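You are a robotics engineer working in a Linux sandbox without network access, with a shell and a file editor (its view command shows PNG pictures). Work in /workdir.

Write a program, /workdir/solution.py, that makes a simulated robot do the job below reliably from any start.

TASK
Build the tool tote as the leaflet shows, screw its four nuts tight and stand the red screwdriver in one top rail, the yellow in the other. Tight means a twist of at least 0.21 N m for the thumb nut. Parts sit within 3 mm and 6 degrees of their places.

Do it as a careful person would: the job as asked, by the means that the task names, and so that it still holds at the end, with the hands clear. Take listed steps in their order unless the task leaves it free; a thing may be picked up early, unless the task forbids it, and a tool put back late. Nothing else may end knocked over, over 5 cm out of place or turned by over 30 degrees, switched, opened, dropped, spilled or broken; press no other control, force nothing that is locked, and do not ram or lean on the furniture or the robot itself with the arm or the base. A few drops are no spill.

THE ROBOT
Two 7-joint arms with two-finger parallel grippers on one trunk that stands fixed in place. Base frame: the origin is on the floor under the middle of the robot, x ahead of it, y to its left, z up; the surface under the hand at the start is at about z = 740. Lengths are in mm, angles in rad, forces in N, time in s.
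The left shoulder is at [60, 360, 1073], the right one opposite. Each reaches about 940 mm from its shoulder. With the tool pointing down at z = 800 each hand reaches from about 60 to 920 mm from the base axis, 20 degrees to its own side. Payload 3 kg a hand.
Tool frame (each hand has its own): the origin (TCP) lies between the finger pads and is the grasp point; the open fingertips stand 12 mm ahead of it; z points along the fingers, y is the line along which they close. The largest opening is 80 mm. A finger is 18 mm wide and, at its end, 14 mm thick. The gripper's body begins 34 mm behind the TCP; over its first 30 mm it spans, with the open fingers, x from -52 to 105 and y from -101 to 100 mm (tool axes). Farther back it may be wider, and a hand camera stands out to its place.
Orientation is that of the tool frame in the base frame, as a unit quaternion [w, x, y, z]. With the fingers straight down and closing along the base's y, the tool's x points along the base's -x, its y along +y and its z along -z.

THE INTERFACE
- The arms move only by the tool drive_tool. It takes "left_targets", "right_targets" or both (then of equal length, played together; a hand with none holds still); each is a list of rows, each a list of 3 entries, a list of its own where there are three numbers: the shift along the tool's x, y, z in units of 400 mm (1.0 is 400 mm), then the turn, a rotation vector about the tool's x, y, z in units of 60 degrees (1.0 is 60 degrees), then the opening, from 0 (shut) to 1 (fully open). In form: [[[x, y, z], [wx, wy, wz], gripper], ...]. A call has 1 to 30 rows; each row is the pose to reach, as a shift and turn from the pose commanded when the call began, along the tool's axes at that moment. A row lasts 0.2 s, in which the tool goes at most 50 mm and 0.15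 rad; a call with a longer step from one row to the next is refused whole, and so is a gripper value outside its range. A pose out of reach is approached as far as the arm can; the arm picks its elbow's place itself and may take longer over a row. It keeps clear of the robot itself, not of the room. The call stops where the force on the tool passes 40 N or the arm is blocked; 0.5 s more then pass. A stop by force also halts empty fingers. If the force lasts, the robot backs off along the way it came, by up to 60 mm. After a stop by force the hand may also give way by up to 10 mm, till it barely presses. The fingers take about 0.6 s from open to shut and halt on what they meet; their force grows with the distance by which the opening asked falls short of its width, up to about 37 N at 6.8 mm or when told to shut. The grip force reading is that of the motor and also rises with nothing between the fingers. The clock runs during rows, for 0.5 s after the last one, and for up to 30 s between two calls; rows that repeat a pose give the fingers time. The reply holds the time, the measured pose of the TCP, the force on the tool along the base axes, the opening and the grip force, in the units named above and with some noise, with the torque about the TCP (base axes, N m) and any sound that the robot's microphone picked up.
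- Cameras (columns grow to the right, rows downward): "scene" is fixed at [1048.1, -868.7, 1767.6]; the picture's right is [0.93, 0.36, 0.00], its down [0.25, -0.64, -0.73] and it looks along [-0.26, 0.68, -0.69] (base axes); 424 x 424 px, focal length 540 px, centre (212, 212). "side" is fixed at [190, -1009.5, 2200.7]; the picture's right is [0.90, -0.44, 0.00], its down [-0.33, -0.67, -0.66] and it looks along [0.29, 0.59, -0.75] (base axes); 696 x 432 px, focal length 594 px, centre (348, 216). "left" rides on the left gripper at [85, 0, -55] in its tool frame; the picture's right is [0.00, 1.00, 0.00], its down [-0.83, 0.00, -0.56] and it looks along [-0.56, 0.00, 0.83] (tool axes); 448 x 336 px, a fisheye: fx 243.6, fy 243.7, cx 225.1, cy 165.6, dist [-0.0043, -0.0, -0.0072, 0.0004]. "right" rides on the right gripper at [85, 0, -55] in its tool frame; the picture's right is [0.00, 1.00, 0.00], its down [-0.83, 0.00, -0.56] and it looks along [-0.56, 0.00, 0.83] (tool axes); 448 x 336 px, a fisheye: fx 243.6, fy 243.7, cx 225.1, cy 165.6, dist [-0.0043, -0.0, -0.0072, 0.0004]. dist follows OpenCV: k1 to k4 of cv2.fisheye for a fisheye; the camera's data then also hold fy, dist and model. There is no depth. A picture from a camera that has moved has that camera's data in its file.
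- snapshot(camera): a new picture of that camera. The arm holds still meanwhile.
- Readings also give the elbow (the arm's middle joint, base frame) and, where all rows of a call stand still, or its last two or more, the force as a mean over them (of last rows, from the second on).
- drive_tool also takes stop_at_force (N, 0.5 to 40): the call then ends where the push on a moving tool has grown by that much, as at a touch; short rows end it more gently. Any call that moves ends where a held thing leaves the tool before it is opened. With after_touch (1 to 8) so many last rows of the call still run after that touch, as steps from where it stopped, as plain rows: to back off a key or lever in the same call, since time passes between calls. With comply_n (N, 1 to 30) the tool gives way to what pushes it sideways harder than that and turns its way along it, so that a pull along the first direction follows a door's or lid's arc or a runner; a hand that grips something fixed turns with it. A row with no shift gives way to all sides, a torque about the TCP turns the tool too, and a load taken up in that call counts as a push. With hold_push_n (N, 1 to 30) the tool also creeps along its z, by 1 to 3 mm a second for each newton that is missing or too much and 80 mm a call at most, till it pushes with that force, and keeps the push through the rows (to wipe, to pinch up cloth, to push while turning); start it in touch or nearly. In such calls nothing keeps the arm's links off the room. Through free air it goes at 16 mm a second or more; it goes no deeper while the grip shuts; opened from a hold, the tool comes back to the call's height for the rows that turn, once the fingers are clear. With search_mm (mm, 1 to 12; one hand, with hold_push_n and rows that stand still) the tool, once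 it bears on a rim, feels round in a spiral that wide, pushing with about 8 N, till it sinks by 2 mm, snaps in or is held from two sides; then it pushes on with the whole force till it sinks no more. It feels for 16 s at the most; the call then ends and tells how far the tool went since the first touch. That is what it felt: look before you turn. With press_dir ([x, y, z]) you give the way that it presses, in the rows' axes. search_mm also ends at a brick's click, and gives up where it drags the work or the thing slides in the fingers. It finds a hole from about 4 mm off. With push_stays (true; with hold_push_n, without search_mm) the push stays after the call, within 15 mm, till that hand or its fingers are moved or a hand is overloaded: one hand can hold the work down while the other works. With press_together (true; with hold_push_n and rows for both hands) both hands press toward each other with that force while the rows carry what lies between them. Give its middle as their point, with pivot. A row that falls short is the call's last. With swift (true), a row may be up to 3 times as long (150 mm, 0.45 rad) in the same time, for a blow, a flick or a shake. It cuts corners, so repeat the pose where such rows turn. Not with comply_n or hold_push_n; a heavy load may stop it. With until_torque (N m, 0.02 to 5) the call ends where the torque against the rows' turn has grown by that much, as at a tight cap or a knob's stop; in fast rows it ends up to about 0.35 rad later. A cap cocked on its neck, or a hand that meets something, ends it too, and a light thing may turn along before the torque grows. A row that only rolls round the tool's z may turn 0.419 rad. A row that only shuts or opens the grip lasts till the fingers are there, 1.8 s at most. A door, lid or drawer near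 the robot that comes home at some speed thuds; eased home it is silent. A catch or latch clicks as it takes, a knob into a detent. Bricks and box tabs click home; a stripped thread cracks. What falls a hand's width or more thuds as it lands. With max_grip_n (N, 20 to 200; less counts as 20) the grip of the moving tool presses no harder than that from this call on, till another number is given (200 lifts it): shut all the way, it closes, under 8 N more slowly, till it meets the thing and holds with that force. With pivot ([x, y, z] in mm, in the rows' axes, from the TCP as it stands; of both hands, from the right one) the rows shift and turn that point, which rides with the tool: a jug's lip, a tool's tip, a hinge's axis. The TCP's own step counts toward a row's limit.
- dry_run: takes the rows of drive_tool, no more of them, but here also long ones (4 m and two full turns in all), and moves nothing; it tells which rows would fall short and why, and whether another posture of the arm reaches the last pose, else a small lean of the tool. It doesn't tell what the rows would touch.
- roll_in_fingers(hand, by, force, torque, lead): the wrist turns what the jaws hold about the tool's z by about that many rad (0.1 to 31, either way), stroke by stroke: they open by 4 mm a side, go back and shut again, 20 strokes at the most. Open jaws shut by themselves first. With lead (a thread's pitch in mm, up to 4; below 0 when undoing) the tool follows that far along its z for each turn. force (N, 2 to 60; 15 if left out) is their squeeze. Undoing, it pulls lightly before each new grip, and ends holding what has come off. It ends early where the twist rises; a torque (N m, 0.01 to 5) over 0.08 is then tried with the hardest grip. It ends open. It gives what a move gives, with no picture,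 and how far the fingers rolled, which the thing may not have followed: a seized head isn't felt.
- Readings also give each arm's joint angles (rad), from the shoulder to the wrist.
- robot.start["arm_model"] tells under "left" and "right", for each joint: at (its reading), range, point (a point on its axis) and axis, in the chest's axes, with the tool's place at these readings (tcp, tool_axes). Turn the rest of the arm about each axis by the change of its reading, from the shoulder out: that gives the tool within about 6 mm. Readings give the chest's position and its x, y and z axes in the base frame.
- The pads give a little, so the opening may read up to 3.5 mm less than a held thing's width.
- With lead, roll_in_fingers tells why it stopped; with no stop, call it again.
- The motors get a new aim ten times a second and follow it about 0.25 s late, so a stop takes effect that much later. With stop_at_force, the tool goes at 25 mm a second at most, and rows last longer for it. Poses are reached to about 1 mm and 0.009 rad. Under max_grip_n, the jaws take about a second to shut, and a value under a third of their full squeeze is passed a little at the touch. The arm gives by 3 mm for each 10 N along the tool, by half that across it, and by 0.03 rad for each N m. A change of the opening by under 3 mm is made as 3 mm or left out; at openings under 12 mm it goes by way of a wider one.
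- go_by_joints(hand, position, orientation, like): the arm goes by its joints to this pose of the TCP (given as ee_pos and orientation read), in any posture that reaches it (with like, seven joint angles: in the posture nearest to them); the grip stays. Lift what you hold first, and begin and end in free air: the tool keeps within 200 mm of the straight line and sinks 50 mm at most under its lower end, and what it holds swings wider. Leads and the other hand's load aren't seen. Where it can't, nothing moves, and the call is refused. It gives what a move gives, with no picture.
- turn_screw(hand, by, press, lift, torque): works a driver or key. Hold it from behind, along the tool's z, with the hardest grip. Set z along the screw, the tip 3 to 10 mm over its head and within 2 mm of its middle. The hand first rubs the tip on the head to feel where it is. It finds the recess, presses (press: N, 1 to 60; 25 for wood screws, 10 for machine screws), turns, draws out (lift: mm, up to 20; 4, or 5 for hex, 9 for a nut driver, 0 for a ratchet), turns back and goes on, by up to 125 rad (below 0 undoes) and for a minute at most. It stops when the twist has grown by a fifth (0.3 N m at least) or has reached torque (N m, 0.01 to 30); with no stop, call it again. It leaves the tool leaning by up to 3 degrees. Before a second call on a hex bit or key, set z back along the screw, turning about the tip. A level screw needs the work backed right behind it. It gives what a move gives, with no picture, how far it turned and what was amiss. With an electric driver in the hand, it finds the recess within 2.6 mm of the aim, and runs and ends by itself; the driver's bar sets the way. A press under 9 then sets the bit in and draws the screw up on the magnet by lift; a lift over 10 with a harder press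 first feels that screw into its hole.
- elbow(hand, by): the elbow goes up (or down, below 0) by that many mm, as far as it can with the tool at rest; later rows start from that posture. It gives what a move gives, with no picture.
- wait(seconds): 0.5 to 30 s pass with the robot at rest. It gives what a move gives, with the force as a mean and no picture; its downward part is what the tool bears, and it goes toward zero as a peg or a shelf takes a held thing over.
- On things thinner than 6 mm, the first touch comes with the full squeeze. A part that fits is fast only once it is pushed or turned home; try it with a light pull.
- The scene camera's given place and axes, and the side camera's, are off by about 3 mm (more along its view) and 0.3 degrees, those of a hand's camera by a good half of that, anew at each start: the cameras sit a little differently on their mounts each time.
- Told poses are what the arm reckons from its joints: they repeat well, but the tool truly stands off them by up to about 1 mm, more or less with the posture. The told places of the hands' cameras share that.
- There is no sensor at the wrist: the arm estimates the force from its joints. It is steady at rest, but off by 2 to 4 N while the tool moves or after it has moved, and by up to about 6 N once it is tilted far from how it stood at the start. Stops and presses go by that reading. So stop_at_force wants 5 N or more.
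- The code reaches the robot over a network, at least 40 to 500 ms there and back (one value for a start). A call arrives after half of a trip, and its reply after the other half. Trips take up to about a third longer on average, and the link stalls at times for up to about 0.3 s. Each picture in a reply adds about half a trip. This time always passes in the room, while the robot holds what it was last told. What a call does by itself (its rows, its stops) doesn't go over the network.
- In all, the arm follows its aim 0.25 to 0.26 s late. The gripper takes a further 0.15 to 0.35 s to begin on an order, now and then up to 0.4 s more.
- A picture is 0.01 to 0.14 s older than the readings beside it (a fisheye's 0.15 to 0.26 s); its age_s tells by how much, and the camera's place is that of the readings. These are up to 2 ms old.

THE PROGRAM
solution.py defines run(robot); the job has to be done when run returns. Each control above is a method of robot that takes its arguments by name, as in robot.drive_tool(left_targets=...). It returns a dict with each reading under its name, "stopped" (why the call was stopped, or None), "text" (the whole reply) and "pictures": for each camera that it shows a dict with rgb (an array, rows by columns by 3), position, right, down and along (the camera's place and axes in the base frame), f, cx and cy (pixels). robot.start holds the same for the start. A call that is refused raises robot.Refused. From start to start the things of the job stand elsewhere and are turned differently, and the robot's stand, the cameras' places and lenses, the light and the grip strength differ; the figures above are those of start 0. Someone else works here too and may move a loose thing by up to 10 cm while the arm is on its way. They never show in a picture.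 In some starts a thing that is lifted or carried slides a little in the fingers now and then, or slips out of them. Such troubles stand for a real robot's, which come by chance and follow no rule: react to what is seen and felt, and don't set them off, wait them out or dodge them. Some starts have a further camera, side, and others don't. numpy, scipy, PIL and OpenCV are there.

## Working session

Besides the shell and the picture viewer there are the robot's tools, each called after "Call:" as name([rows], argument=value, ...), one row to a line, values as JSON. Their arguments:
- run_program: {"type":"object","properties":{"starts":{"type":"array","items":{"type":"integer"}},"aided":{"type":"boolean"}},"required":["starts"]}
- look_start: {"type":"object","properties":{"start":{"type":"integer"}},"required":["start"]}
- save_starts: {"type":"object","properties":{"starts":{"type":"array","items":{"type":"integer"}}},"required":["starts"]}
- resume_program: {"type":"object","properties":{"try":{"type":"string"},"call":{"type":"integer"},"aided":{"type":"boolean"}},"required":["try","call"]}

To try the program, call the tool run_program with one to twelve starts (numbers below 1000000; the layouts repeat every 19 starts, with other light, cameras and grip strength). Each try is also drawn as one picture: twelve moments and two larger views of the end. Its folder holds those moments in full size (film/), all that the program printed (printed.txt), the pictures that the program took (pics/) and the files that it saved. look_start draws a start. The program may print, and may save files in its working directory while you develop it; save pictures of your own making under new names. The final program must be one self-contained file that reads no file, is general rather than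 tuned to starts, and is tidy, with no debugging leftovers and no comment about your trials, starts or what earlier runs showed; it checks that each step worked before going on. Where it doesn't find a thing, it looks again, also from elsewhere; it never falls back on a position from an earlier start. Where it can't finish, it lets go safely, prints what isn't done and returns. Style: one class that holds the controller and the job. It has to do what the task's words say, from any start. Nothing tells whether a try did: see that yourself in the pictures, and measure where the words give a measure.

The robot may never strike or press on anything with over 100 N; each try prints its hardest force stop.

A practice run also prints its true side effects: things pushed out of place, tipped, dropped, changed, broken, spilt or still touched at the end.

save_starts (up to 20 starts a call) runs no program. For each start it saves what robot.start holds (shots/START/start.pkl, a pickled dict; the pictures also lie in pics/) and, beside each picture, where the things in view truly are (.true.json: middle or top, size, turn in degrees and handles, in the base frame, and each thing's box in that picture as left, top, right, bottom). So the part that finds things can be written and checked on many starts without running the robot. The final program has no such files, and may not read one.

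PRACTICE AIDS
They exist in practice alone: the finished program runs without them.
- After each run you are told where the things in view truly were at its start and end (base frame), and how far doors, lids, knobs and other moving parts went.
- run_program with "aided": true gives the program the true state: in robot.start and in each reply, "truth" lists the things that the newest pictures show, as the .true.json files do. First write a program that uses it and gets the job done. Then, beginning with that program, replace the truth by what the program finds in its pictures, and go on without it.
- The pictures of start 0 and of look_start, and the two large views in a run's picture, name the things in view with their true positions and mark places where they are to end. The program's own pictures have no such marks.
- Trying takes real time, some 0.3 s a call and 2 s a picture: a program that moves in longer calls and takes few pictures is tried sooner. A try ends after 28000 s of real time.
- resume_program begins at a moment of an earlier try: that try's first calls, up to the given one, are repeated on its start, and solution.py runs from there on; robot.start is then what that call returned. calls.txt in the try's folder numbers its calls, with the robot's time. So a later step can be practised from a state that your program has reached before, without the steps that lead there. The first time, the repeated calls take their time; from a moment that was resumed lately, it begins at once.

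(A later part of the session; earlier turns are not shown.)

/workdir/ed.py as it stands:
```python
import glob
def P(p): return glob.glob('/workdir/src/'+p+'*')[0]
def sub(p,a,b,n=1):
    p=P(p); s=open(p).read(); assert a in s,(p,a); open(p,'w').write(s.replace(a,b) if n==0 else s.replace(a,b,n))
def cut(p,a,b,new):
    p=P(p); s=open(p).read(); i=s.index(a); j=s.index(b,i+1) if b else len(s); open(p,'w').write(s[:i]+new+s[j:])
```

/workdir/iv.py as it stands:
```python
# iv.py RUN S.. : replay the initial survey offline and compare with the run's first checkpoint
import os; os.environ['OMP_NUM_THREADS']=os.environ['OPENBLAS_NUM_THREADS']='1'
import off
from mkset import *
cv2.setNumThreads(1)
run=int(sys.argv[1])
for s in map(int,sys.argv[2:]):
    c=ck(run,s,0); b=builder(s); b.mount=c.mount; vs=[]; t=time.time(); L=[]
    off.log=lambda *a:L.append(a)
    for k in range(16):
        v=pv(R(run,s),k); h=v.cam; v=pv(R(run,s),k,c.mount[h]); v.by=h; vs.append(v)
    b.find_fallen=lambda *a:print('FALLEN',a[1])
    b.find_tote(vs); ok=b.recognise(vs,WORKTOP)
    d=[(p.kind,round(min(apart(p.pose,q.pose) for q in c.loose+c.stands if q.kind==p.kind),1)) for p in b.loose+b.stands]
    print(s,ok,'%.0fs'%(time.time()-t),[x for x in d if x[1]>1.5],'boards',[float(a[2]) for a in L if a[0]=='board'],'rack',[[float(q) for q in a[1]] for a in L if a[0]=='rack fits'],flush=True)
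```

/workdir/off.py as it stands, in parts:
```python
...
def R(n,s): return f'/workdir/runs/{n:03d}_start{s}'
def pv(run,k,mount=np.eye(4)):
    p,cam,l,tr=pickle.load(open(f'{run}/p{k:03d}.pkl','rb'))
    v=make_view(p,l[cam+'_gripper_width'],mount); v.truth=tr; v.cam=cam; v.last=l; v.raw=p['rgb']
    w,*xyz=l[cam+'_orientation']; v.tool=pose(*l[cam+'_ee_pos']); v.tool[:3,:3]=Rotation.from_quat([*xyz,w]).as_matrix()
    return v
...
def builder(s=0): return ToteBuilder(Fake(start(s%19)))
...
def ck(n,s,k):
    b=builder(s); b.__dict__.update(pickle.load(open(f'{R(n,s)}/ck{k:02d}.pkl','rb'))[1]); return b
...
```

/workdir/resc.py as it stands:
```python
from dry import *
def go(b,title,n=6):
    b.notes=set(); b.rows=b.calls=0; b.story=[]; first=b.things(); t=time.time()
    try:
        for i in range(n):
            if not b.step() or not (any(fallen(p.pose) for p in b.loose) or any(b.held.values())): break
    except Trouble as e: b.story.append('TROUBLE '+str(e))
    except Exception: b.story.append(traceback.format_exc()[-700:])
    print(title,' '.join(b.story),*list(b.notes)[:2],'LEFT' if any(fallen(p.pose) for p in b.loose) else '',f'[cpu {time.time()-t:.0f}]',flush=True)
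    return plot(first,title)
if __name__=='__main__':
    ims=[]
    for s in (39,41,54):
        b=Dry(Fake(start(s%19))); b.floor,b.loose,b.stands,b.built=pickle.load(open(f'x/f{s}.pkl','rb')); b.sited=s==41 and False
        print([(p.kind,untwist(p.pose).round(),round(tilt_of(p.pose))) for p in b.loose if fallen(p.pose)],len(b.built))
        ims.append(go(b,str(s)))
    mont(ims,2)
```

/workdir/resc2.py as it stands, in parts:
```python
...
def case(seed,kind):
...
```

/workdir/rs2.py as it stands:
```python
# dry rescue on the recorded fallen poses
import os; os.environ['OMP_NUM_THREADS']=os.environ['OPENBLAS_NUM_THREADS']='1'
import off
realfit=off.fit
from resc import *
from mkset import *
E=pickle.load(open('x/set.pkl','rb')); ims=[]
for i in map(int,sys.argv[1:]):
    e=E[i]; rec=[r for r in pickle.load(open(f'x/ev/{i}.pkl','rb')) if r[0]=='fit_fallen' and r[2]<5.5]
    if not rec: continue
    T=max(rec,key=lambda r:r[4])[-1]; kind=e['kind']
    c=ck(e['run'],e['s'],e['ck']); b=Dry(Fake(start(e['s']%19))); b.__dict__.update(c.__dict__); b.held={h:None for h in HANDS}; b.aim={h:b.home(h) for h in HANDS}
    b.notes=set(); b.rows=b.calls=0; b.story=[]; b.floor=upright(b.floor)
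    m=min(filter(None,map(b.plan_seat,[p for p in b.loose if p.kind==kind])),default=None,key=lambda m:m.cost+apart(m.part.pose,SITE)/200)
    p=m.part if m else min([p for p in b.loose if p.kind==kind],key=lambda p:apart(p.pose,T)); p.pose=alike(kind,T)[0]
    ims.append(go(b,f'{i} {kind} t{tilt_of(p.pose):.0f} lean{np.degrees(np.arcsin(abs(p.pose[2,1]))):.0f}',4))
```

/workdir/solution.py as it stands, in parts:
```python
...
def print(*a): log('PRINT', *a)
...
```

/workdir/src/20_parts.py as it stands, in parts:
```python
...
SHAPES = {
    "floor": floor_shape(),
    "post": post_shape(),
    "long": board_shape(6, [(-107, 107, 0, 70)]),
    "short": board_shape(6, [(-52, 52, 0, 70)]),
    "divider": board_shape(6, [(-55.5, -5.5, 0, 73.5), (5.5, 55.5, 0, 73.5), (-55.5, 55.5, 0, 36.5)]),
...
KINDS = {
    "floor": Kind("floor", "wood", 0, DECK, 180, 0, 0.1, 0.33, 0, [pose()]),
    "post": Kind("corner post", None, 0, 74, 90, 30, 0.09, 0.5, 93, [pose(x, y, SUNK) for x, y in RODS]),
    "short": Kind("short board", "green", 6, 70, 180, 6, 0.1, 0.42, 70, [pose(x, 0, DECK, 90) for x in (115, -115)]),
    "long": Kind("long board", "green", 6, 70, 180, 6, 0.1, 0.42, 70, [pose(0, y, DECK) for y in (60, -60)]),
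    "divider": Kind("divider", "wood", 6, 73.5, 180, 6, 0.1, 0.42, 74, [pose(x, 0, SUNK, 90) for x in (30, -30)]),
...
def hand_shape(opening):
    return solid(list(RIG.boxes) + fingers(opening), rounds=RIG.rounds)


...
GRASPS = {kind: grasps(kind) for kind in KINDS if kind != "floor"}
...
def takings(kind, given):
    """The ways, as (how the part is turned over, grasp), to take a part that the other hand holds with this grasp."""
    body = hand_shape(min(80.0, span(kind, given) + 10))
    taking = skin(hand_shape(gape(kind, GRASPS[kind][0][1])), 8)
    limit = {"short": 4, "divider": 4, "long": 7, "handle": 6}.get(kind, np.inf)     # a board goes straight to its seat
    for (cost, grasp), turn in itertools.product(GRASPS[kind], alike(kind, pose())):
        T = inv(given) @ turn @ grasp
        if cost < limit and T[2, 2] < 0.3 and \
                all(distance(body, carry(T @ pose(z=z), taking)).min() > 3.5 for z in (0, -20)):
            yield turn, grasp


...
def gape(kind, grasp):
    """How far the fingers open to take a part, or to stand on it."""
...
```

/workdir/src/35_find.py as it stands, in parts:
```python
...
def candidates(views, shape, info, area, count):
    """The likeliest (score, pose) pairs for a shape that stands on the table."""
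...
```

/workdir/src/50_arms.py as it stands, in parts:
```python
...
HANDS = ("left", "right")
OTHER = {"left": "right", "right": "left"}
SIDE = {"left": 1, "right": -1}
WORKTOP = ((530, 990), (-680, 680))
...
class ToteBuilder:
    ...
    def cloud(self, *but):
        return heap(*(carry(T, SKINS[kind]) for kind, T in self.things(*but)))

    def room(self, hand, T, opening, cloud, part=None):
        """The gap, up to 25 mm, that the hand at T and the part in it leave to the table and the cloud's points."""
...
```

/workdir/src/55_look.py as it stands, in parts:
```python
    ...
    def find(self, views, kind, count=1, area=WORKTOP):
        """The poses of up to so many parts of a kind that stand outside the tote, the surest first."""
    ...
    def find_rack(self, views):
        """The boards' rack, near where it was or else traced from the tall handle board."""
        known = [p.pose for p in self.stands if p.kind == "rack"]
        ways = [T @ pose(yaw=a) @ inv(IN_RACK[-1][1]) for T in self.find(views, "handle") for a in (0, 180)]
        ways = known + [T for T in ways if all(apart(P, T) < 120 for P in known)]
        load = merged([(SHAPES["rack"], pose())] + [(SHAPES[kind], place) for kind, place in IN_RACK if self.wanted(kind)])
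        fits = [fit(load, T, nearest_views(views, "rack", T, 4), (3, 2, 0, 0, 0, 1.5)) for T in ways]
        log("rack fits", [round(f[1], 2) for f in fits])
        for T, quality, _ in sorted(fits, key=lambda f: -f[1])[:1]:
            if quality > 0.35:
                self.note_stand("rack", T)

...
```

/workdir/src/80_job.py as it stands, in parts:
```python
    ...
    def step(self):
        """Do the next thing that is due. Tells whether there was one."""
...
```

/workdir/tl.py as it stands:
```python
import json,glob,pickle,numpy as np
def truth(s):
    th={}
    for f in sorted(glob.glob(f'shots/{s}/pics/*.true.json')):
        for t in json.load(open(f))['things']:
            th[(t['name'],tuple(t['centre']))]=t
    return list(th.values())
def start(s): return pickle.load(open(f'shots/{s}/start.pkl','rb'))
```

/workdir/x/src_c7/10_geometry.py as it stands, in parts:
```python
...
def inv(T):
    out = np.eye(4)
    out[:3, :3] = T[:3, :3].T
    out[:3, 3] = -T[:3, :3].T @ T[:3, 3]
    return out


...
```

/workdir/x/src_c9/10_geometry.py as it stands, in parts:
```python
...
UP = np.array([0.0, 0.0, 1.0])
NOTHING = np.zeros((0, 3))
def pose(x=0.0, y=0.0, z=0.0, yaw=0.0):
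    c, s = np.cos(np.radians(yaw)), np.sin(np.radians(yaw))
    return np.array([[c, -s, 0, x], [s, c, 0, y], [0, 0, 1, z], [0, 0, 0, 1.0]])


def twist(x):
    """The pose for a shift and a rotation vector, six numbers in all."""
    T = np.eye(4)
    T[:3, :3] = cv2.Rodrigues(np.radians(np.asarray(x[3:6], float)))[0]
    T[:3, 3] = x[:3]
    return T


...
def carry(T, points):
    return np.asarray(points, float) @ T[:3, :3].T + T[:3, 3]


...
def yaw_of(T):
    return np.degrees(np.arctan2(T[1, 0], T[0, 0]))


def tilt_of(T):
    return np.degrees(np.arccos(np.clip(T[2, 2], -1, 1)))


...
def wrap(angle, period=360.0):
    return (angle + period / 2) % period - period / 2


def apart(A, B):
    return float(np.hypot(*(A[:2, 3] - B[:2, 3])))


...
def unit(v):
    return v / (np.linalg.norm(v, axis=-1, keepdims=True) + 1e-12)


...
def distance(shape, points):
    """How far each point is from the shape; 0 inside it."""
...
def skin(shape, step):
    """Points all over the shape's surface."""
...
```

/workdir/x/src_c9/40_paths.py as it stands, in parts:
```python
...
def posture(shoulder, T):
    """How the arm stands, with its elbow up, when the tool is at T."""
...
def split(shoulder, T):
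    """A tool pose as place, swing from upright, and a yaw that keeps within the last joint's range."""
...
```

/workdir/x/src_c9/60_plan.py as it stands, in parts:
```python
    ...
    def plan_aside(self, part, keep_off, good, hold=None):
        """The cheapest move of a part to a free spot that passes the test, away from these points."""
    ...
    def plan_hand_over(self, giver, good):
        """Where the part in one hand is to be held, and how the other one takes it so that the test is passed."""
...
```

```bash
cd /workdir && cat src/40_paths.py src/50_arms.py src/70_nuts.py
```

```text
# ---------------------------------------------------------------- reach and paths

UPPER_ARM, FOREARM, WRIST_OFFSET, WRIST_TO_TCP = 326.6, 392.8, 88.0, 207.0
WRIST_MIDDLE, WRIST_SWING = 45.0, 164.0     # the last joint's range; its middle is turned toward the other arm


# stretch: the mm that the arm could still go out; turn: the last joint's angle from its middle;
# bend: how far the tool is bent down from the forearm
Posture = namedtuple("Posture", "stretch turn bend wrist outward elbow")


def posture(shoulder, T):
    """How the arm stands, with its elbow up, when the tool is at T."""
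    zx, zy, zz = T[:3, 2].tolist()
    flange = x, y, z = (T[:3, 3] - WRIST_TO_TCP * T[:3, 2] - shoulder).tolist()
    pitch, least = 0.0, math.asin(max(zz, -1.0)) + 0.2
    for _ in range(3):
        flat = math.cos(pitch) / math.hypot(x, y)
        along = flat * (x * zx + y * zy) + math.sin(pitch) * zz
        outward = flat * x - along * zx, flat * y - along * zy, math.sin(pitch) - along * zz
        scale = WRIST_OFFSET / math.hypot(*outward)
        x, y, z = (f - scale * o for f, o in zip(flange, outward))
        span = math.hypot(x, y, z)
        dip = math.acos(min(1.0, (FOREARM ** 2 + span ** 2 - UPPER_ARM ** 2) / (2 * FOREARM * span)))
        slope = math.asin(z / span) - dip
        pitch = max(min(slope - 0.21, 0.0), least)
    outward, flat = np.array(outward) * scale / WRIST_OFFSET, math.cos(slope) / math.hypot(x, y)
    last = math.degrees(math.atan2(outward @ T[:3, 1], -outward @ T[:3, 0]))
    bend = math.degrees(slope - 0.21 - math.atan2(min(zz, -1e-9), (x * zx + y * zy) / math.hypot(x, y)))
    wrist = shoulder + (x, y, z)
    return Posture(UPPER_ARM + FOREARM - span, wrap(last - math.copysign(WRIST_MIDDLE, shoulder[1])),
                   bend, wrist, outward, wrist - FOREARM * np.array([flat * x, flat * y, math.sin(slope)]))


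def arm_gap(shoulder, T, points):
    """How close the wrist's housing and the forearm come to the points and the table."""
    arm = posture(shoulder, T)
    axis = np.cross(arm.outward, T[:3, 2])
    points = above(points, arm.wrist[2] - 125) - arm.wrist
    along = points @ axis
    around = np.sqrt(np.maximum((points ** 2).sum(1) - along ** 2, 0))
    gaps = [np.hypot(np.maximum(np.abs(along - 40) - 100, 0), np.maximum(around - 56, 0)).min(initial=99),
            arm.wrist[2] - 56 + min(140 * axis[2], -60 * axis[2]) - TABLE]
    for start in (20 * axis, 90 * axis):
        run = arm.elbow - arm.wrist - start
        share = np.clip((points - start) @ run / (run @ run), 0, 1)
        gaps.append(np.linalg.norm(points - start - share[:, None] * run, axis=1).min(initial=150) - 52)
    return min(gaps) - 4


def heap(*clouds):
    """Point clouds as one, the lowest points first."""
    points = np.concatenate([NOTHING, *clouds])
    return points[np.argsort(points[:, 2])]


def above(points, z):
    return points[np.searchsorted(points[:, 2], z):]


def split(shoulder, T):
    """A tool pose as place, swing from upright, and a yaw that keeps within the last joint's range."""
    axis = np.cross(-UP, T[:3, 2])
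    swing = unit(axis) * np.degrees(np.arctan2(np.linalg.norm(axis), -T[2, 2]))
    arm = T[:3, 3] - WRIST_TO_TCP * T[:3, 2] - shoulder
    about = np.degrees(np.arctan2(arm[1], arm[0])) - np.sign(shoulder[1]) * WRIST_MIDDLE - posture(shoulder, T).turn
    return np.r_[T[:3, 3], swing, about + wrap(heading(twist([0, 0, 0, *-swing]) @ T) - about)]


def nearest_on(path, T):
    """The pose on a path that lies nearest to T."""
    poses = [A @ twist(share * untwist(inv(A) @ B)) for A, B in zip(path, path[1:]) for share in np.linspace(0, 1, 21)]
    return min(poses, key=lambda P: np.linalg.norm(untwist(inv(P) @ T)))


def rolled(T, angle, step):
    """Poses that only roll the tool about the fingers' axis."""
    return [T @ pose(yaw=a) for a in np.linspace(0, angle, int(abs(angle) / step) + 2)[1:]]


def between(shoulder, A, B, step=40.0, turn=7.5):
    """Tool poses from A to B, evenly spaced."""
    a, b = split(shoulder, A), split(shoulder, B)
    change = b - a
    n = int(max(np.linalg.norm(change[:3]) / step, (np.linalg.norm(change[3:6]) + abs(change[6])) / turn)) + 1
    return [twist(x[:6]) @ tool((0, 0, 0), x[6]) for x in np.linspace(a, b, n + 1)[1:]]


# ---------------------------------------------------------------- the job

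HANDS = ("left", "right")
OTHER = {"left": "right", "right": "left"}
SIDE = {"left": 1, "right": -1}
WORKTOP = ((530, 990), (-680, 680))
NEAR_EDGE, RIGHT_EDGE = 520.0, -480.0                       # the table reaches at least this far
LEAFLET_FOOT, LEAFLET_END = 935.0, -215.0                   # the leaflet leans back from beyond this x, left of this y
SITE = pose(630, -20, TABLE, 90)                            # about where both hands reach all of the tote
HOVER = 30.0                                                # how far above its entry a part is first looked at
TIGHT = (0.25, 0.3)                                         # N m: the twist asked for, with a margin for the reading's noise
PAD_TORQUE = 0.012                                          # N m that the pads pass to a nut for each N of grip
LEAST_FALLEN = 0.75                                         # the share of its usual edges that a fallen part has to show
BENDS = [(0.5, 0.5, 0.5), (0.5, 0.9, 0.1), (0.9, 0.5, 0.1), (0.1, 0.9, 0.3), (0.9, 0.9, 0.2), (0.8, 0.0, 0.0)]
DITHER = [(0, 0, 0), (0, 0, 0), (0.7, 0, 0), (-0.7, 0, 0), (0, 0.7, 0), (0, -0.7, 0), (0, 0, 0.5), (0, 0, -0.5)]

# cost: of the grasp itself; cramp: what little room and a long way add to it
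Hold = namedtuple("Hold", "hand grasp cost cramp")


class Trouble(Exception):
    """A step did not go as planned."""


class ToteBuilder:
    def __init__(self, robot):
        self.robot = robot
        self.now = robot.start
        chest = np.eye(4)
        chest[:3, :3], chest[:3, 3] = np.array(self.now["chest axes"]).T, self.now["chest position"]
        self.shoulder = {h: carry(chest, robot.start["arm_model"][h]["point"][1]) for h in HANDS}
        self.bias = {h: np.zeros(3) for h in HANDS}         # the tool's reading less its place by the camera's data
        self.aim = {h: self.tcp(h) for h in HANDS}          # the pose last commanded
        self.opening = {h: 80.0 for h in HANDS}
        self.mount = {h: np.eye(4) for h in HANDS}          # how each camera truly sits
        self.calibrated = {h: False for h in HANDS}
        self.held = {h: None for h in HANDS}
        self.busy = None                                    # the hand that moved last
        self.floor = None
        self.loose = []                                     # parts on the table
        self.built = [SimpleNamespace(kind="floor", seat=pose(), fast=True)]        # parts in the tote
        self.missed = []                                    # fallen parts as they were taken to lie when a grasp failed
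        self.stands = []                                    # the boards' rack and the screwdrivers' block
        self.right_edge = RIGHT_EDGE                        # how far the table is known to reach
        self.block_home = None                              # where the block stood, while it is pulled aside
        self.pulled_for = []                                # the parts for whose sake it was pulled
        self.drag = None                                    # how the floor is going to be dragged
        self.drags = 0                                      # how often it has been
        self.sited = False                                  # whether the floor lies where it is to stay

    # ------------------------------------------------------------ the arms

    def tcp(self, hand):
        w, *xyz = self.now[hand + "_orientation"]
        T = pose(*self.now[hand + "_ee_pos"] - self.bias[hand])
        T[:3, :3] = Rotation.from_quat([*xyz, w]).as_matrix()
        return T

    def width(self, hand):
        return self.now[hand + "_gripper_width"]

    def bearing(self, hand, point):
        arm = point - self.shoulder[hand]
        return np.degrees(np.arctan2(arm[1], arm[0]))

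    def reaches(self, hand, T, spare=4.0):
        arm = posture(self.shoulder[hand], T)
        return spare < arm.stretch < 460 and abs(arm.turn) < WRIST_SWING - 15 and arm.bend > -12

    def pulled_in(self, hand, T, spare=4.0):
        """T, drawn toward the shoulder as far as the arm's length asks."""
        inward = unit((self.shoulder[hand] - T[:3, 3]) * (1, 1, 0))
        for _ in range(3):
            T = pose(*inward * max(0.0, spare - posture(self.shoulder[hand], T).stretch)) @ T
        return T

    def drive(self, hand, path, openings=None, **options):
        """Take the tool through the poses, one to a row. Tells whether it was stopped by a force."""
        openings = openings or [self.opening[hand]] * len(path)
        self.opening[hand], self.busy = openings[-1], hand
        for first in range(0, len(path), 20):
            start, part = self.aim[hand], path[first:first + 20]
            steps = [untwist(inv(start) @ T) for T in part]
            rows = [[(s[:3] / 400).tolist(), (s[3:] / 60).tolist(), w / 80] for s, w in zip(steps, openings[first:])]
            self.now = self.robot.drive_tool(**{hand + "_targets": rows}, **options)
            stopped, tcp = self.now["stopped"], self.tcp(hand)
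            touched = bool(stopped) and "as much as was asked" in self.now["text"]
            self.aim[hand] = nearest_on([start] + part, tcp) if touched else part[-1]
            miss = untwist(inv(self.aim[hand]) @ tcp)
            shift, turn = np.linalg.norm(miss[:3]), np.linalg.norm(miss[3:])
            short = "out of reach" in self.now["text"]
            if short or (stopped and not touched) or (not touched and (shift > 1.8 or turn > 1)):
                self.aim[hand] = tcp
            self.check_grips()
            if short or (not options and (stopped or shift > 12 or turn > 5)):
                raise Trouble(f"the {hand} arm did not get where it was sent")
            if stopped:
                return True
        return False

    def check_grips(self):
        for hand, part in self.held.items():
            if part and (f"({hand} hand): the held thing left" in self.now["text"] or self.width(hand) < 0.875 * part.span - 4.5):
                self.held[hand], self.aim[hand], self.busy = None, self.tcp(hand), hand
                raise Trouble(f"a {KINDS[part.kind].name} slipped out of the fingers")

    def move(self, hand, T, step=40.0, turn=7.5, rest=0, **options):
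        return self.drive(hand, between(self.shoulder[hand], self.aim[hand], T, step, turn) + [T] * rest, **options)

    def feel(self, hand, T, force):
        """Go straight to T till the tool meets this force; slowly at both ends, where it is likely to."""
        start = self.aim[hand]
        length, gone, shares = max(apart3(start, T), 1.0), 0.0, []
        while gone < length:
            gone += 2.5 if gone < 9 or gone > length - 14 else 5.0
            shares.append(min(1.0, gone / length))
        path = [start @ twist(share * untwist(inv(start) @ T)) for share in shares]
        return self.drive(hand, path + [T], stop_at_force=force)

    def grip(self, hand, opening):
        self.opening[hand] = float(opening)
        self.drive(hand, [self.aim[hand]] * 2)
        return self.width(hand)

    def settle(self, hand, T, points, within=0.45):
        """Move to T, and correct till these points of the tool's frame are where they should be."""
        for _ in range(4):
            before = self.now[hand + "_wrist_force"][2]
            self.move(hand, T, step=15, rest=1)
            if self.now[hand + "_wrist_force"][2] > before + 9:
                raise Trouble("a part met the tote too early")
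            miss = np.linalg.norm((carry(self.tcp(hand), points) - carry(T, points))[:, :2], axis=1).max()
            if miss < within:
                break
            self.aim[hand] = T @ twist(0.6 * untwist(inv(T) @ self.tcp(hand)))

    def raise_elbow(self, hand):
        """The arm lets its elbow wander sideways, but reach and room are reckoned with it up."""
        arm = unit(posture(self.shoulder[hand], self.aim[hand]).wrist - self.shoulder[hand])
        elbow = self.now[hand + "_elbow"] - self.shoulder[hand]
        aside = abs(unit(np.cross(arm, UP)) @ elbow)
        if aside > max(50, 0.4 * np.linalg.norm(np.cross(arm, elbow))):
            self.now = self.robot.elbow(hand=hand, by=300)
            log("elbow", aside, unit(np.cross(arm, UP)) @ (self.now[hand + "_elbow"] - self.shoulder[hand]))

    def travel(self, hand, T, rest=0):
        """Take the hand to T over what is on the table, with the other hand out of the way. A part is carried low."""
        other = OTHER[hand]
        if not self.held[other] and apart(self.aim[other], self.home(other)) > 8 and apart(T, self.home(hand)) > 8:
            self.travel(other, self.home(other))
        shoulder, start, part, cloud = self.shoulder[hand], self.aim[hand], self.held[hand], self.cloud()
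        opening = self.width(hand) if part else 80.0

        def at(P, height):
            return self.pulled_in(hand, raised(P, height - P[2, 3]))

        def clear(P):
            bottom = carry(P @ part.grasp, SKINS[part.kind])[:, 2].min() if part else P[2, 3]
            low = max(min(start[2, 3], T[2, 3]), P[2, 3] + TABLE + (30 if part else 195) - bottom)
            return next((z for z in np.arange(low, 1150, 12) if self.room(hand, at(P, z), opening, cloud, part) > 20), 1150)

        across = [start] + between(shoulder, start, T, 30)
        heights = maximum_filter1d([float(clear(P)) for P in across], 3)
        heights = np.maximum(heights, [P[2, 3] * (not part) for P in across])
        heights = np.minimum(np.maximum.accumulate(heights), np.maximum.accumulate(heights[::-1])[::-1])
        stops = [start] + [at(P, z) for P, z in zip(across, heights)] + [T]
        path = [P for A, B in zip(stops, stops[1:]) if not np.allclose(A, B) for P in between(shoulder, A, B, 40, 8)]
        self.drive(hand, [self.pulled_in(hand, P, 2) for P in path] + [T] * max(rest, not path))
        self.raise_elbow(hand)

    def home(self, hand):
        """Where the hand waits; over the table if it holds a part."""
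        return tool((600, SIDE[hand] * 420, 1090) if self.held[hand] else (430, SIDE[hand] * 480, 1050))

    def go_home(self, hand):
        """Take the hand to where it waits; by the joints if the arm has wound itself up."""
        try:
            self.travel(hand, self.home(hand))
        except Trouble:
            if self.aim[hand][2, 3] < 880:
                raise
            *xyz, w = Rotation.from_matrix(self.home(hand)[:3, :3]).as_quat().tolist()
            self.now = self.robot.go_by_joints(hand=hand, position=self.home(hand)[:3, 3].tolist(), orientation=[w, *xyz],
                                               like=list(self.robot.start[hand + "_joint angles"]))
            self.aim[hand] = self.tcp(hand)
            self.check_grips()

    def back_off(self, hand):
        """Get a hand out from among the parts, wherever it was stopped."""
        if self.held[hand] or self.aim[hand][2, 3] > 940:
            return
        if self.width(hand) > 2 and self.opening[hand] < self.width(hand):
            self.grip(hand, min(80.0, self.width(hand) + 12))
        self.move(hand, self.pulled_in(hand, self.aim[hand] @ pose(z=-60)), step=15)

    # ------------------------------------------------------------ room for the hand

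    def things(self, *but):
        """Everything on the table as (kind, pose)."""
        parts = [(p.kind, p.pose) for p in self.loose + self.stands if not any(p is b for b in but)]
        built = [p for p in self.built if self.floor is not None and not any(p is b for b in but)]
        return parts + [(p.kind, self.floor @ p.seat) for p in built]

    def cloud(self, *but):
        return heap(*(carry(T, SKINS[kind]) for kind, T in self.things(*but)))

    def room(self, hand, T, opening, cloud, part=None):
        """The gap, up to 25 mm, that the hand at T and the part in it leave to the table and the cloud's points."""
        corners = carry(T, RIG_CORNERS)
        lowest = corners[:, 2].min()
        leaflet = np.maximum(LEAFLET_FOOT + 0.3 * (corners[:, 2] - TABLE) - corners[:, 0], LEAFLET_END - corners[:, 1])
        gaps = [25, lowest - TABLE, leaflet.min() + 10, arm_gap(self.shoulder[hand], T, cloud)]
        bodies = [(RIG, T, lowest), (Shape((), np.array(fingers(opening)), ()), T, T[2, 3] - 20)]
        if part:
            bodies.append((SHAPES[part.kind], T @ part.grasp, carry(T @ part.grasp, SKINS[part.kind])[:, 2].min()))
        for shape, place, bottom in bodies:
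            points = carry(inv(place), above(cloud, bottom - 25))
            reach = np.abs(shape.boxes).max((0, 1), initial=40) + 25
            gaps.append(distance(shape, points[(np.abs(points[:, :2]) < reach[:2]).all(1)]).min(initial=25))
        return min(gaps)

    # ------------------------------------------------------------ the nuts

    def swing(self, hand, seat):
        """Where the hand has most room to turn a nut: its yaw from the floor's, and the angle clockwise from there."""
        spot, cloud = carry(self.floor @ seat, (0, 0, NUT_GRIP)), above(self.cloud(), TABLE + ROD_TOP + 16)
        middle = self.bearing(hand, spot) - SIDE[hand] * WRIST_MIDDLE
        runs = itertools.groupby(middle + np.arange(156, -157, -3),
                                 lambda yaw: self.room(hand, tool(spot, yaw), NUT_GAPE, cloud) > 6)
        yaws = max((list(run) for free, run in runs if free), key=len, default=[])
        if len(yaws) < 8 or posture(self.shoulder[hand], tool(spot)).stretch < 1:
            raise Trouble("there is no room to turn a thumb nut")
        return yaws[0] - yaw_of(self.floor), min(yaws[0] - yaws[-1], 150.0)

    def set_nut(self, move):
        """Take a nut, put it on the tip of its rod and give it a first turn under a light push."""
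        hand = move.hand
        first, swing = self.swing(hand, move.seat)
        log("swing", first, swing)
        seat = tool(carry(move.seat, move.grasp[:3, 3]), first) @ inv(move.grasp)
        self.bring_over(move, seat)
        for spread in (3, 1, 1):
            goal = self.line_up(hand, seat, KINDS["nut"].entry + 4, spread)
            self.feel(hand, goal, 5)
            self.drive(hand, [self.aim[hand]] * 5, hold_push_n=5)
            log("height nut", round(self.over(hand, goal), 1))
            if self.over(hand, goal) > THREAD + 0.8:
                self.drive(hand, [self.aim[hand]] * 3, hold_push_n=5, search_mm=4)
                log("height nut", round(self.over(hand, goal), 1))
            if self.over(hand, goal) < THREAD + 0.8:
                break
            self.move(hand, raised(self.aim[hand], 10), step=5, rest=2)
        else:
            raise Trouble("a thumb nut does not go onto its rod")
        self.drive(hand, rolled(self.aim[hand], swing, 8), hold_push_n=5)
        self.held[hand] = None
        self.grip(hand, NUT_GAPE)
        self.aim[hand] = self.tcp(hand)
        self.built.append(SimpleNamespace(kind="nut", seat=raised(seat, THREAD - swing / 360), fast=False))
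        self.tighten(hand, self.built[-1], first, swing)

    def come_to_nut(self, nut):
        """Take up the turning of a nut that is on its rod."""
        spot = carry(self.floor @ nut.seat, (0, 0, NUT_GRIP))
        hand = max(HANDS, key=lambda h: posture(self.shoulder[h], tool(spot)).stretch)
        first, swing = self.swing(hand, nut.seat)
        grasp = tool(carry(nut.seat, (0, 0, NUT_GRIP + 1)), first)
        self.opening[hand] = NUT_GAPE
        self.travel(hand, raised(self.floor @ grasp, 50), rest=2)
        self.floor = self.tote_in(self.look(hand), 4)
        self.move(hand, raised(self.floor @ grasp, 25), step=15)
        if self.feel(hand, self.floor @ grasp, 8):
            raise Trouble("the fingers met something on the way to a thumb nut")
        self.tighten(hand, nut, first, swing)

    def sight_nut(self, hand, nut):
        """See that a nut is as far down its rod as its turns should have taken it."""
        view = self.look(hand)
        self.floor = self.tote_in(view, 2)
        T, quality, _ = fit(SHAPES["nut"], self.floor @ nut.seat, [view], (0.15, 0.15, 2, 0.3, 0.3, 0),
                            [(self.tote(), self.floor)])
        log("nut", round(nut.seat[2, 3] - RAIL_TOP, 2), round((inv(self.floor) @ T)[2, 3] - RAIL_TOP, 2), round(quality, 2))
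        if quality < 0.35 or (inv(self.floor @ nut.seat) @ T)[2, 3] > 2:
            raise Trouble("a thumb nut does not go down its rod")

    def tighten(self, hand, nut, first, swing):
        """Turn a nut stroke by stroke, slowly at the end, till it is down and has stood up to the torque twice running."""
        stops, left = 0, 360 * (nut.seat[2, 3] - RAIL_TOP)
        for stroke in itertools.count():
            if stroke % 6 == 0:
                self.sight_nut(hand, nut)
            start, yaw = yaw_of(self.floor) + first, heading(self.aim[hand])
            centred = tool(carry(self.floor @ nut.seat, (0, 0, NUT_GRIP)), yaw)
            back = [self.aim[hand], centred] + rolled(centred, wrap(yaw - start + 90) - 90, 23)
            self.drive(hand, back + back[-1:] * 2, openings=[NUT_GAPE] * (len(back) + 1) + [0])
            if not 2 * NUT_R - 4 < self.width(hand) < 2 * NUT_R + 2.5:
                raise Trouble("the fingers did not close on a thumb nut")
            tight = float(np.clip(PAD_TORQUE * self.now[hand + "_grip_force"], *TIGHT))
            angle, step, torque = (min(swing, 50), 6, tight) if stops or left < 75 else (min(swing, left - 50), 23, 0.45)
            stopped = self.drive(hand, rolled(self.aim[hand], angle, step), until_torque=torque)
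            stops = stops + 1 if stopped else 0
            left -= wrap(start - heading(self.tcp(hand)) - 90) + 90
            log("stroke", stroke, round(left), stops)
            if stops > 1 and left < -30 or stops > 4 or left < -500:       # at the last, the pads have long been slipping
                break
            nut.seat[2, 3] = RAIL_TOP + max(left, 0) / 360
        nut.seat[2, 3] = RAIL_TOP
        self.let_go(hand)
        self.sight_nut(hand, nut)
        nut.fast = True
```

```bash
cd /workdir && cat > t.py <<'EOF'
import os; os.environ['OMP_NUM_THREADS']=os.environ['OPENBLAS_NUM_THREADS']='1'
import off
from mkset import *
cv2.setNumThreads(1)
for d in sorted(glob.glob('runs/02[0-3]_start*'))[int(sys.argv[1])::2]:
    run,s=int(d[5:8]),int(d.split('start')[1])
    try: c=ck(run,s,0)
    except Exception: continue
    b=builder(s); vs=[]
    for k in range(16):
        v=pv(R(run,s),k); h=v.cam; v=pv(R(run,s),k,c.mount[h]); v.by=h; vs.append(v)
    H=[p.pose for p in c.loose if p.kind=='handle'][0]; K=[p.pose for p in c.stands if p.kind=='rack'][0]
    cs=candidates(vs,SHAPES['handle'],KINDS['handle'],WORKTOP,25)
    r=[i for i,(q,T) in enumerate(cs) if apart(T,H)<15]
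    t=time.time()
    cs2=candidates(vs,SHAPES['rack'],KINDS['handle']._replace(level=22.5,foot=0,colour=None),WORKTOP,6)
    print(run,s,r[:1],round(cs[r[0]][0],2) if r else None,round(cs[0][0],2),'| rack',[(round(q,2),np.round((inv(K)@T)[:2,3]).astype(int).tolist(),round(wrap(yaw_of(T)-yaw_of(K),180))) for q,T in cs2[:2]],'%.0fs'%(time.time()-t),flush=True)
EOF
python t.py 0 > x/o1 2>&1 & python t.py 1 > x/o2 2>&1; wait; cat x/o1 x/o2 | sort -k2 -n
```

```text
23 0 [0] 0.7 0.7 | rack [(0.47, [3, -9], -1), (0.4, [-40, -9], -1)] 4s
23 2 [0] 0.76 0.76 | rack [(0.49, [2, -9], -1), (0.42, [2, 54], -1)] 4s
23 3 [4] 0.69 0.88 | rack [(0.51, [-1, -8], -1), (0.44, [3, 54], -1)] 4s
23 6 [1] 0.71 0.76 | rack [(0.46, [-3, -8], -1), (0.4, [43, -8], -1)] 4s
23 7 [2] 0.68 0.86 | rack [(0.49, [1, -8], 1), (0.41, [4, -70], 1)] 4s
23 9 [1] 0.69 0.82 | rack [(0.47, [8, -8], 0), (0.4, [-35, -7], 0)] 4s
23 10 [4] 0.6 0.73 | rack [(0.5, [7, -9], 0), (0.42, [-33, -9], 0)] 4s
23 12 [0] 0.83 0.83 | rack [(0.48, [3, -8], 1), (0.41, [-37, -9], 1)] 4s
23 13 [5] 0.66 0.82 | rack [(0.49, [2, -8], -1), (0.42, [-39, -7], -1)] 4s
23 16 [3] 0.68 0.8 | rack [(0.5, [3, -8], 1), (0.43, [-37, -9], 1)] 4s
21 24 [1] 0.73 0.77 | rack [(0.47, [4, -9], 1), (0.4, [6, 55], 1)] 4s
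20 39 [0] 0.68 0.68 | rack [(0.49, [4, -9], -1), (0.42, [-37, -9], -1)] 4s
21 39 [0] 0.69 0.69 | rack [(0.49, [4, -9], -1), (0.42, [-39, -8], -1)] 4s
22 39 [0] 0.68 0.68 | rack [(0.49, [4, -9], -1), (0.42, [-41, -8], -1)] 4s
20 40 [0] 0.76 0.76 | rack [(0.49, [2, -8], -1), (0.43, [-39, -8], -1)] 4s
20 41 [3] 0.7 0.82 | rack [(0.51, [1, -8], -1), (0.43, [3, 54], -1)] 4s
21 41 [3] 0.69 0.82 | rack [(0.51, [1, -7], -1), (0.44, [3, 55], -1)] 4s
21 42 [0] 0.83 0.83 | rack [(0.49, [1, -8], -1), (0.42, [-40, -8], -1)] 4s
22 42 [0] 0.83 0.83 | rack [(0.49, [1, -8], -1), (0.42, [-40, -8], -1)] 4s
20 43 [1] 0.73 0.77 | rack [(0.46, [5, -7], 1), (0.4, [4, 55], 1)] 4s
21 43 [1] 0.75 0.77 | rack [(0.46, [5, -7], 1), (0.4, [5, 55], 1)] 4s
22 43 [1] 0.74 0.78 | rack [(0.46, [5, -7], 1), (0.4, [5, 55], 1)] 5s
20 44 [1] 0.69 0.75 | rack [(0.44, [-1, -7], -1), (0.37, [45, -8], -1)] 4s
20 45 [3] 0.73 0.94 | rack [(0.48, [3, -8], 1), (0.4, [-2, 55], 1)] 4s
21 45 [3] 0.74 0.95 | rack [(0.48, [-4, -8], 1), (0.41, [37, -8], 1)] 4s
20 46 [0] 0.78 0.78 | rack [(0.51, [-2, -8], 0), (0.43, [1, 54], 0)] 4s
21 47 [1] 0.71 0.8 | rack [(0.48, [-2, -8], 0), (0.41, [38, -9], 0)] 4s
22 47 [1] 0.71 0.8 | rack [(0.48, [8, -9], 0), (0.42, [-32, -8], 0)] 4s
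20 48 [3] 0.66 0.74 | rack [(0.5, [7, -9], 1), (0.43, [-33, -10], 1)] 4s
20 49 [0] 0.67 0.67 | rack [(0.49, [1, -8], -1), (0.41, [42, -9], -1)] 4s
20 51 [3] 0.68 0.78 | rack [(0.5, [4, -9], -1), (0.44, [-36, -7], -1)] 4s
21 52 [1] 0.74 0.77 | rack [(0.5, [2, -8], 1), (0.42, [2, 55], 1)] 4s
20 53 [0] 0.82 0.82 | rack [(0.5, [2, -8], 0), (0.42, [3, 55], 0)] 4s
20 54 [3] 0.7 0.84 | rack [(0.49, [7, -9], 1), (0.43, [-33, -9], 1)] 4s
21 54 [3] 0.7 0.83 | rack [(0.5, [7, -9], 1), (0.43, [-33, -9], 1)] 4s
22 54 [3] 0.71 0.85 | rack [(0.5, [7, -9], 1), (0.43, [-33, -9], 1)] 4s
21 57 [0] 0.76 0.76 | rack [(0.48, [2, -9], -1), (0.41, [-41, -9], -1)] 4s
22 58 [0] 0.68 0.68 | rack [(0.49, [1, -8], -1), (0.42, [-40, -8], -1)] 4s
22 59 [0] 0.74 0.74 | rack [(0.49, [1, -8], -1), (0.42, [6, 56], 1)] 4s
22 60 [3] 0.66 0.84 | rack [(0.5, [-1, -8], -1), (0.43, [1, 54], -1)] 4s
22 61 [0] 0.81 0.81 | rack [(0.48, [-2, -8], 1), (0.41, [38, -8], 1)] 4s
22 62 [1] 0.76 0.8 | rack [(0.48, [5, -9], 1), (0.41, [5, 56], 1)] 4s
```

```bash
cd /workdir && cat > t.py <<'EOF'
from ed import *
sub('55','''for T in self.find(views, "handle") for a in (0, 180)]''','''for T in self.find(views, "handle", 9)[:2] for a in (0, 180)]''')
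EOF
python t.py; python iv.py 23 13 3 & cat > t2.py <<'EOF'
import os; os.environ['OMP_NUM_THREADS']=os.environ['OPENBLAS_NUM_THREADS']='1'
import resc2
from resc2 import *
def go2(b,title,n):
    while not any(b.held.values()): b.step()
    g=[h for h in HANDS if b.held[h]][0]; part=b.held[g]
    print(g,inv(part.grasp).round(2))
    tk=list(takings('nut',inv(part.grasp))); print(len(tk))
    for turn,grasp in tk[:5]: print(round(tilt_of(turn)),grasp[:3,3].round(),grasp[:3,2].round(2),grasp[:3,1].round(2))
    print(b.plan_hand_over(g,lambda p,h:True))
    body=hand_shape(37.6); taking=skin(hand_shape(gape('nut',GRASPS['nut'][0][1])),8)
    for c,grasp in GRASPS['nut'][:24:3]:
        T=part.grasp@grasp; print(c,[distance(body,carry(T@pose(z=z),taking)).min().round(1) for z in (0,-20)])
resc2.go=go2
case(0,'nut')
EOF
python t2.py; wait
```

```text
left [[ 1.   0.   0.  -0. ]
 [ 0.   1.   0.   0. ]
 [ 0.   0.   1.   1.2]
 [ 0.   0.   0.   1. ]]
186
0 [ 0.  0. 16.] [ 0.  0. -1.] [-0.87  0.5   0.  ]
0 [ 0.  0. 16.] [ 0.  0. -1.] [-0.97  0.26  0.  ]
0 [ 0.  0. 16.] [ 0.  0. -1.] [-1.  0.  0.]
0 [ 0.  0. 16.] [-0.  0. -1.] [-0.97 -0.26  0.  ]
0 [ 0.  0. 16.] [-0.  0. -1.] [-0.87 -0.5   0.  ]
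None
0.0 [np.float64(0.0), np.float64(10.3)]
0.0 [np.float64(0.1), np.float64(10.3)]
0.0 [np.float64(16.1), np.float64(19.1)]
0.0 [np.float64(0.1), np.float64(10.3)]
0.0 [np.float64(0.0), np.float64(10.3)]
0.0 [np.float64(0.1), np.float64(10.3)]
0.0 [np.float64(16.1), np.float64(19.1)]
0.0 [np.float64(0.1), np.float64(10.3)]
13 True 19s [] boards [0.79, 0.78, 0.75, 0.81, 0.77, 0.68, 0.62] rack [[0.26, 0.7, 0.45, 0.0]]
3 True 18s [] boards [0.78, 0.77, 0.72, 0.87, 0.82, 0.8, 0.75] rack [[0.28, 0.8, 0.44, 0.0]]
```

```bash
cd /workdir && cat > t2.py <<'EOF'
import os; os.environ['OMP_NUM_THREADS']=os.environ['OPENBLAS_NUM_THREADS']='1'
import resc2
from resc2 import *
def go2(b,title,n):
    while not any(b.held.values()): b.step()
    giver=[h for h in HANDS if b.held[h]][0]; part=b.held[giver]; taker=OTHER[giver]; cloud=b.cloud(); given=inv(part.grasp)
    turn,grasp=list(takings('nut',given))[2]; taken=turn@grasp
    down, across = given[:3, 0], SIDE[giver] * (taken[:3, 2] - given[:3, 2])
    level = np.eye(4)
    level[:3, :3] = Rotation.align_vectors([(0, 1, 0), -UP], [unit(across), unit(down)])[0].as_matrix()
    level = level @ pose(*-given[:3, 3])
    for z,x,pitch in itertools.product((980,),(600,550),range(-180,180,45)):
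        place = twist([x, 0, z, 0, pitch, 0]) @ level
        ways = [(giver, place @ given), (giver, place @ given @ pose(z=-60)),(taker, place @ taken), (taker, place @ taken @ pose(z=-110))]
        print(z,x,pitch,[tuple(int(v) for v in (*posture(b.shoulder[h],T)[:3],b.room(h,T,80,cloud))) for h,T in ways])
resc2.go=go2
case(0,'nut')
EOF
python t2.py; diff x/src_c9/60_plan.py src/60_plan.py
```

```text
980 600 -180 [(227, -147, -66, 24), (243, -146, -68, 25), (231, -123, -67, 25), (251, -123, -69, 25)]
980 600 -135 [(227, 167, -66, 24), (243, 168, -68, 25), (231, -78, -67, 25), (251, -78, -69, 25)]
980 600 -90 [(227, 122, -66, 24), (243, 123, -68, 25), (231, -33, -67, 25), (251, -33, -69, 25)]
980 600 -45 [(227, 77, -66, 24), (243, 78, -68, 25), (231, 11, -67, 25), (251, 11, -69, 25)]
980 600 0 [(227, 32, -66, 21), (243, 33, -68, 24), (231, 56, -67, 25), (251, 56, -69, 25)]
980 600 45 [(227, -12, -66, 24), (243, -11, -68, 25), (231, 101, -67, 25), (251, 101, -69, 25)]
980 600 90 [(227, -57, -66, 24), (243, -56, -68, 25), (231, 146, -67, 25), (251, 146, -69, 25)]
980 600 135 [(227, -102, -66, 24), (243, -101, -68, 25), (231, -168, -67, 25), (251, -168, -69, 25)]
980 550 -180 [(273, -147, -71, 24), (290, -146, -73, 25), (277, -122, -72, 25), (299, -123, -74, 25)]
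980 550 -135 [(273, 167, -71, 24), (290, 168, -73, 25), (277, -77, -72, 25), (299, -78, -74, 25)]
980 550 -90 [(273, 122, -71, 24), (290, 123, -73, 25), (277, -32, -72, 25), (299, -33, -74, 25)]
980 550 -45 [(273, 77, -71, 24), (290, 78, -73, 25), (277, 12, -72, 25), (299, 11, -74, 25)]
980 550 0 [(273, 32, -71, 22), (290, 33, -73, 25), (277, 57, -72, 25), (299, 56, -74, 25)]
980 550 45 [(273, -12, -71, 24), (290, -11, -73, 25), (277, 102, -72, 25), (299, 101, -74, 25)]
980 550 90 [(273, -57, -71, 24), (290, -56, -73, 25), (277, 147, -72, 25), (299, 146, -74, 25)]
980 550 135 [(273, -102, -71, 24), (290, -101, -73, 25), (277, -167, -72, 25), (299, -168, -74, 25)]
```

```bash
cd /workdir && cat > t.py <<'EOF'
from ed import *
sub('20','''if cost < limit and T[2, 2] < 0.3 and''','''if cost < limit and -0.72 < T[2, 2] < 0.3 and''')
EOF
python t.py; export OMP_NUM_THREADS=1 OPENBLAS_NUM_THREADS=1; (timeout 550 python resc2.py 0 10 nut > x/o1 2>&1 & (python rs2.py 23 27 31 35 40 42 29;  timeout 400 python resc2.py 4 8 rail post red) > x/o2 2>&1; wait; cat x/o1 x/o2 | cut -c1-200)
```

```text
nut0 L16 t180 nuL>/180 HANDOVER REACH right -4 33 ['HANDOVER'] let_go set_down  [cpu 56]
nut1 L8 t180 nuR>/180 HANDOVER  [cpu 64]
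nut2 L15 t90 poR> nuR>/135 HANDOVER  [cpu 2]
nut3 L15 t90 slide-nuR100 nuR>/120 HANDOVER  [cpu 32]
nut4 L13 t180 nuL>/180 HANDOVER  [cpu 59]
nut5 L12 t180 nuR>/180 HANDOVER  [cpu 72]
nut6 L8 t180 nuL>/180 HANDOVER  [cpu 53]
nut7 L17 t180 nuR>/180 HANDOVER  [cpu 75]
nut8 L13 t90 nuR>/135 TROUBLE a thumb nut is held the wrong way  [cpu 3]
nut9 L8 t180 nuL>/165 HANDOVER  [cpu 18]
23 divider t85 lean55 diL>/93 HANDOVER <1>  [cpu 0]
27 divider t87 lean73 diL>/90 HANDOVER <1>  [cpu 0]
31 divider t180 lean0 diL>/150 HANDOVER <4>  [cpu 0]
35 handle t88 lean81 haL>/90 HANDOVER <27>  [cpu 1]
40 long t80 lean69 loL>/90 HANDOVER <11>  [cpu 0]
42 divider t179 lean1 diL>/150 HANDOVER <3>  [cpu 0]
29 post t68 lean3 poL>/90 HANDOVER  [cpu 1]
rail4 L13 t90 raL>/90 HANDOVER  [cpu 1]
rail5 L12 t90 raR>/90 HANDOVER  [cpu 16]
rail6 L8 t90 raR>/90 TROUBLE a top rail is held the wrong way  [cpu 27]
rail7 L17 t90 raL>/90 HANDOVER  [cpu 3]
post4 L13 t90 poL>/75 HANDOVER  [cpu 2]
post5 L12 t90 poR>/90 HANDOVER  [cpu 1]
post6 L8 t90 poR>/90 HANDOVER  [cpu 1]
post7 L17 t90 poR>/90 HANDOVER  [cpu 1]
red4 L13 t90 yeR>/90 HANDOVER <30>  [cpu 2]
red5 L12 t90 slide-yeR90 yeR>/90 HANDOVER <35>  [cpu 14]
red6 L8 t90 slide-yeR100 yeR>/120 HANDOVER <25>  [cpu 7]
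red7 L17 t90 slide-yeR50 yeR>/90 HANDOVER <25>  [cpu 4]
```

```bash
cd /workdir && cat > t2.py <<'EOF'
import os; os.environ['OMP_NUM_THREADS']=os.environ['OPENBLAS_NUM_THREADS']='1'
import resc2
from resc2 import *
def go2(b,title,n):
    while not any(b.held.values()): b.step()
    g=[h for h in HANDS if b.held[h]][0]; part=b.held[g]; given=inv(part.grasp)
    print(g,given.round(2))
    tk=list(takings(part.kind,given)); print(len(tk))
    for turn,grasp in tk[:5]: print(round(tilt_of(turn)),grasp[:3,3].round(),grasp[:3,2].round(2),grasp[:3,1].round(2),(part.grasp@turn@grasp)[2,2].round(2))
    n=[0]
    def good(p,h): n[0]+=1; print('asked',h.grasp[:3,2].round(2), bool(b.plan_aside(p,NOTHING,lambda p:True,h))); return n[0]>3
    print(b.plan_hand_over(g,good) is not None)
resc2.go=go2
case(int(sys.argv[1]),sys.argv[2])
EOF
python t2.py 8 nut > x/o1 & python t2.py 6 rail; wait; cat x/o1
```

```text
right [[ -1.  -0.   0. -60.]
 [ -0.   0.  -1.  20.]
 [ -0.  -1.  -0.   5.]
 [  0.   0.   0.   1.]]
94
180 [-45.   0.  15.] [ 0.  0. -1.] [0. 1. 0.] -0.0
0 [45. -0. 15.] [-0.  0. -1.] [-0. -1.  0.] 0.0
180 [-45.   0.  16.] [ 0.09  0.   -1.  ] [0. 1. 0.] -0.0
0 [45. -0. 16.] [-0.09  0.   -1.  ] [-0. -1.  0.] 0.0
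180 [-60.   0.  15.] [ 0.  0. -1.] [0. 1. 0.] -0.0
asked [ 0.  0. -1.] False
asked [-0.  0. -1.] False
asked [ 0.09  0.   -1.  ] False
asked [-0.09  0.   -1.  ] False
True
right [[-0.71 -0.    0.71  1.88]
 [ 0.   -1.   -0.   -0.  ]
 [ 0.71  0.    0.71  8.58]
 [ 0.    0.    0.    1.  ]]
0
False
```

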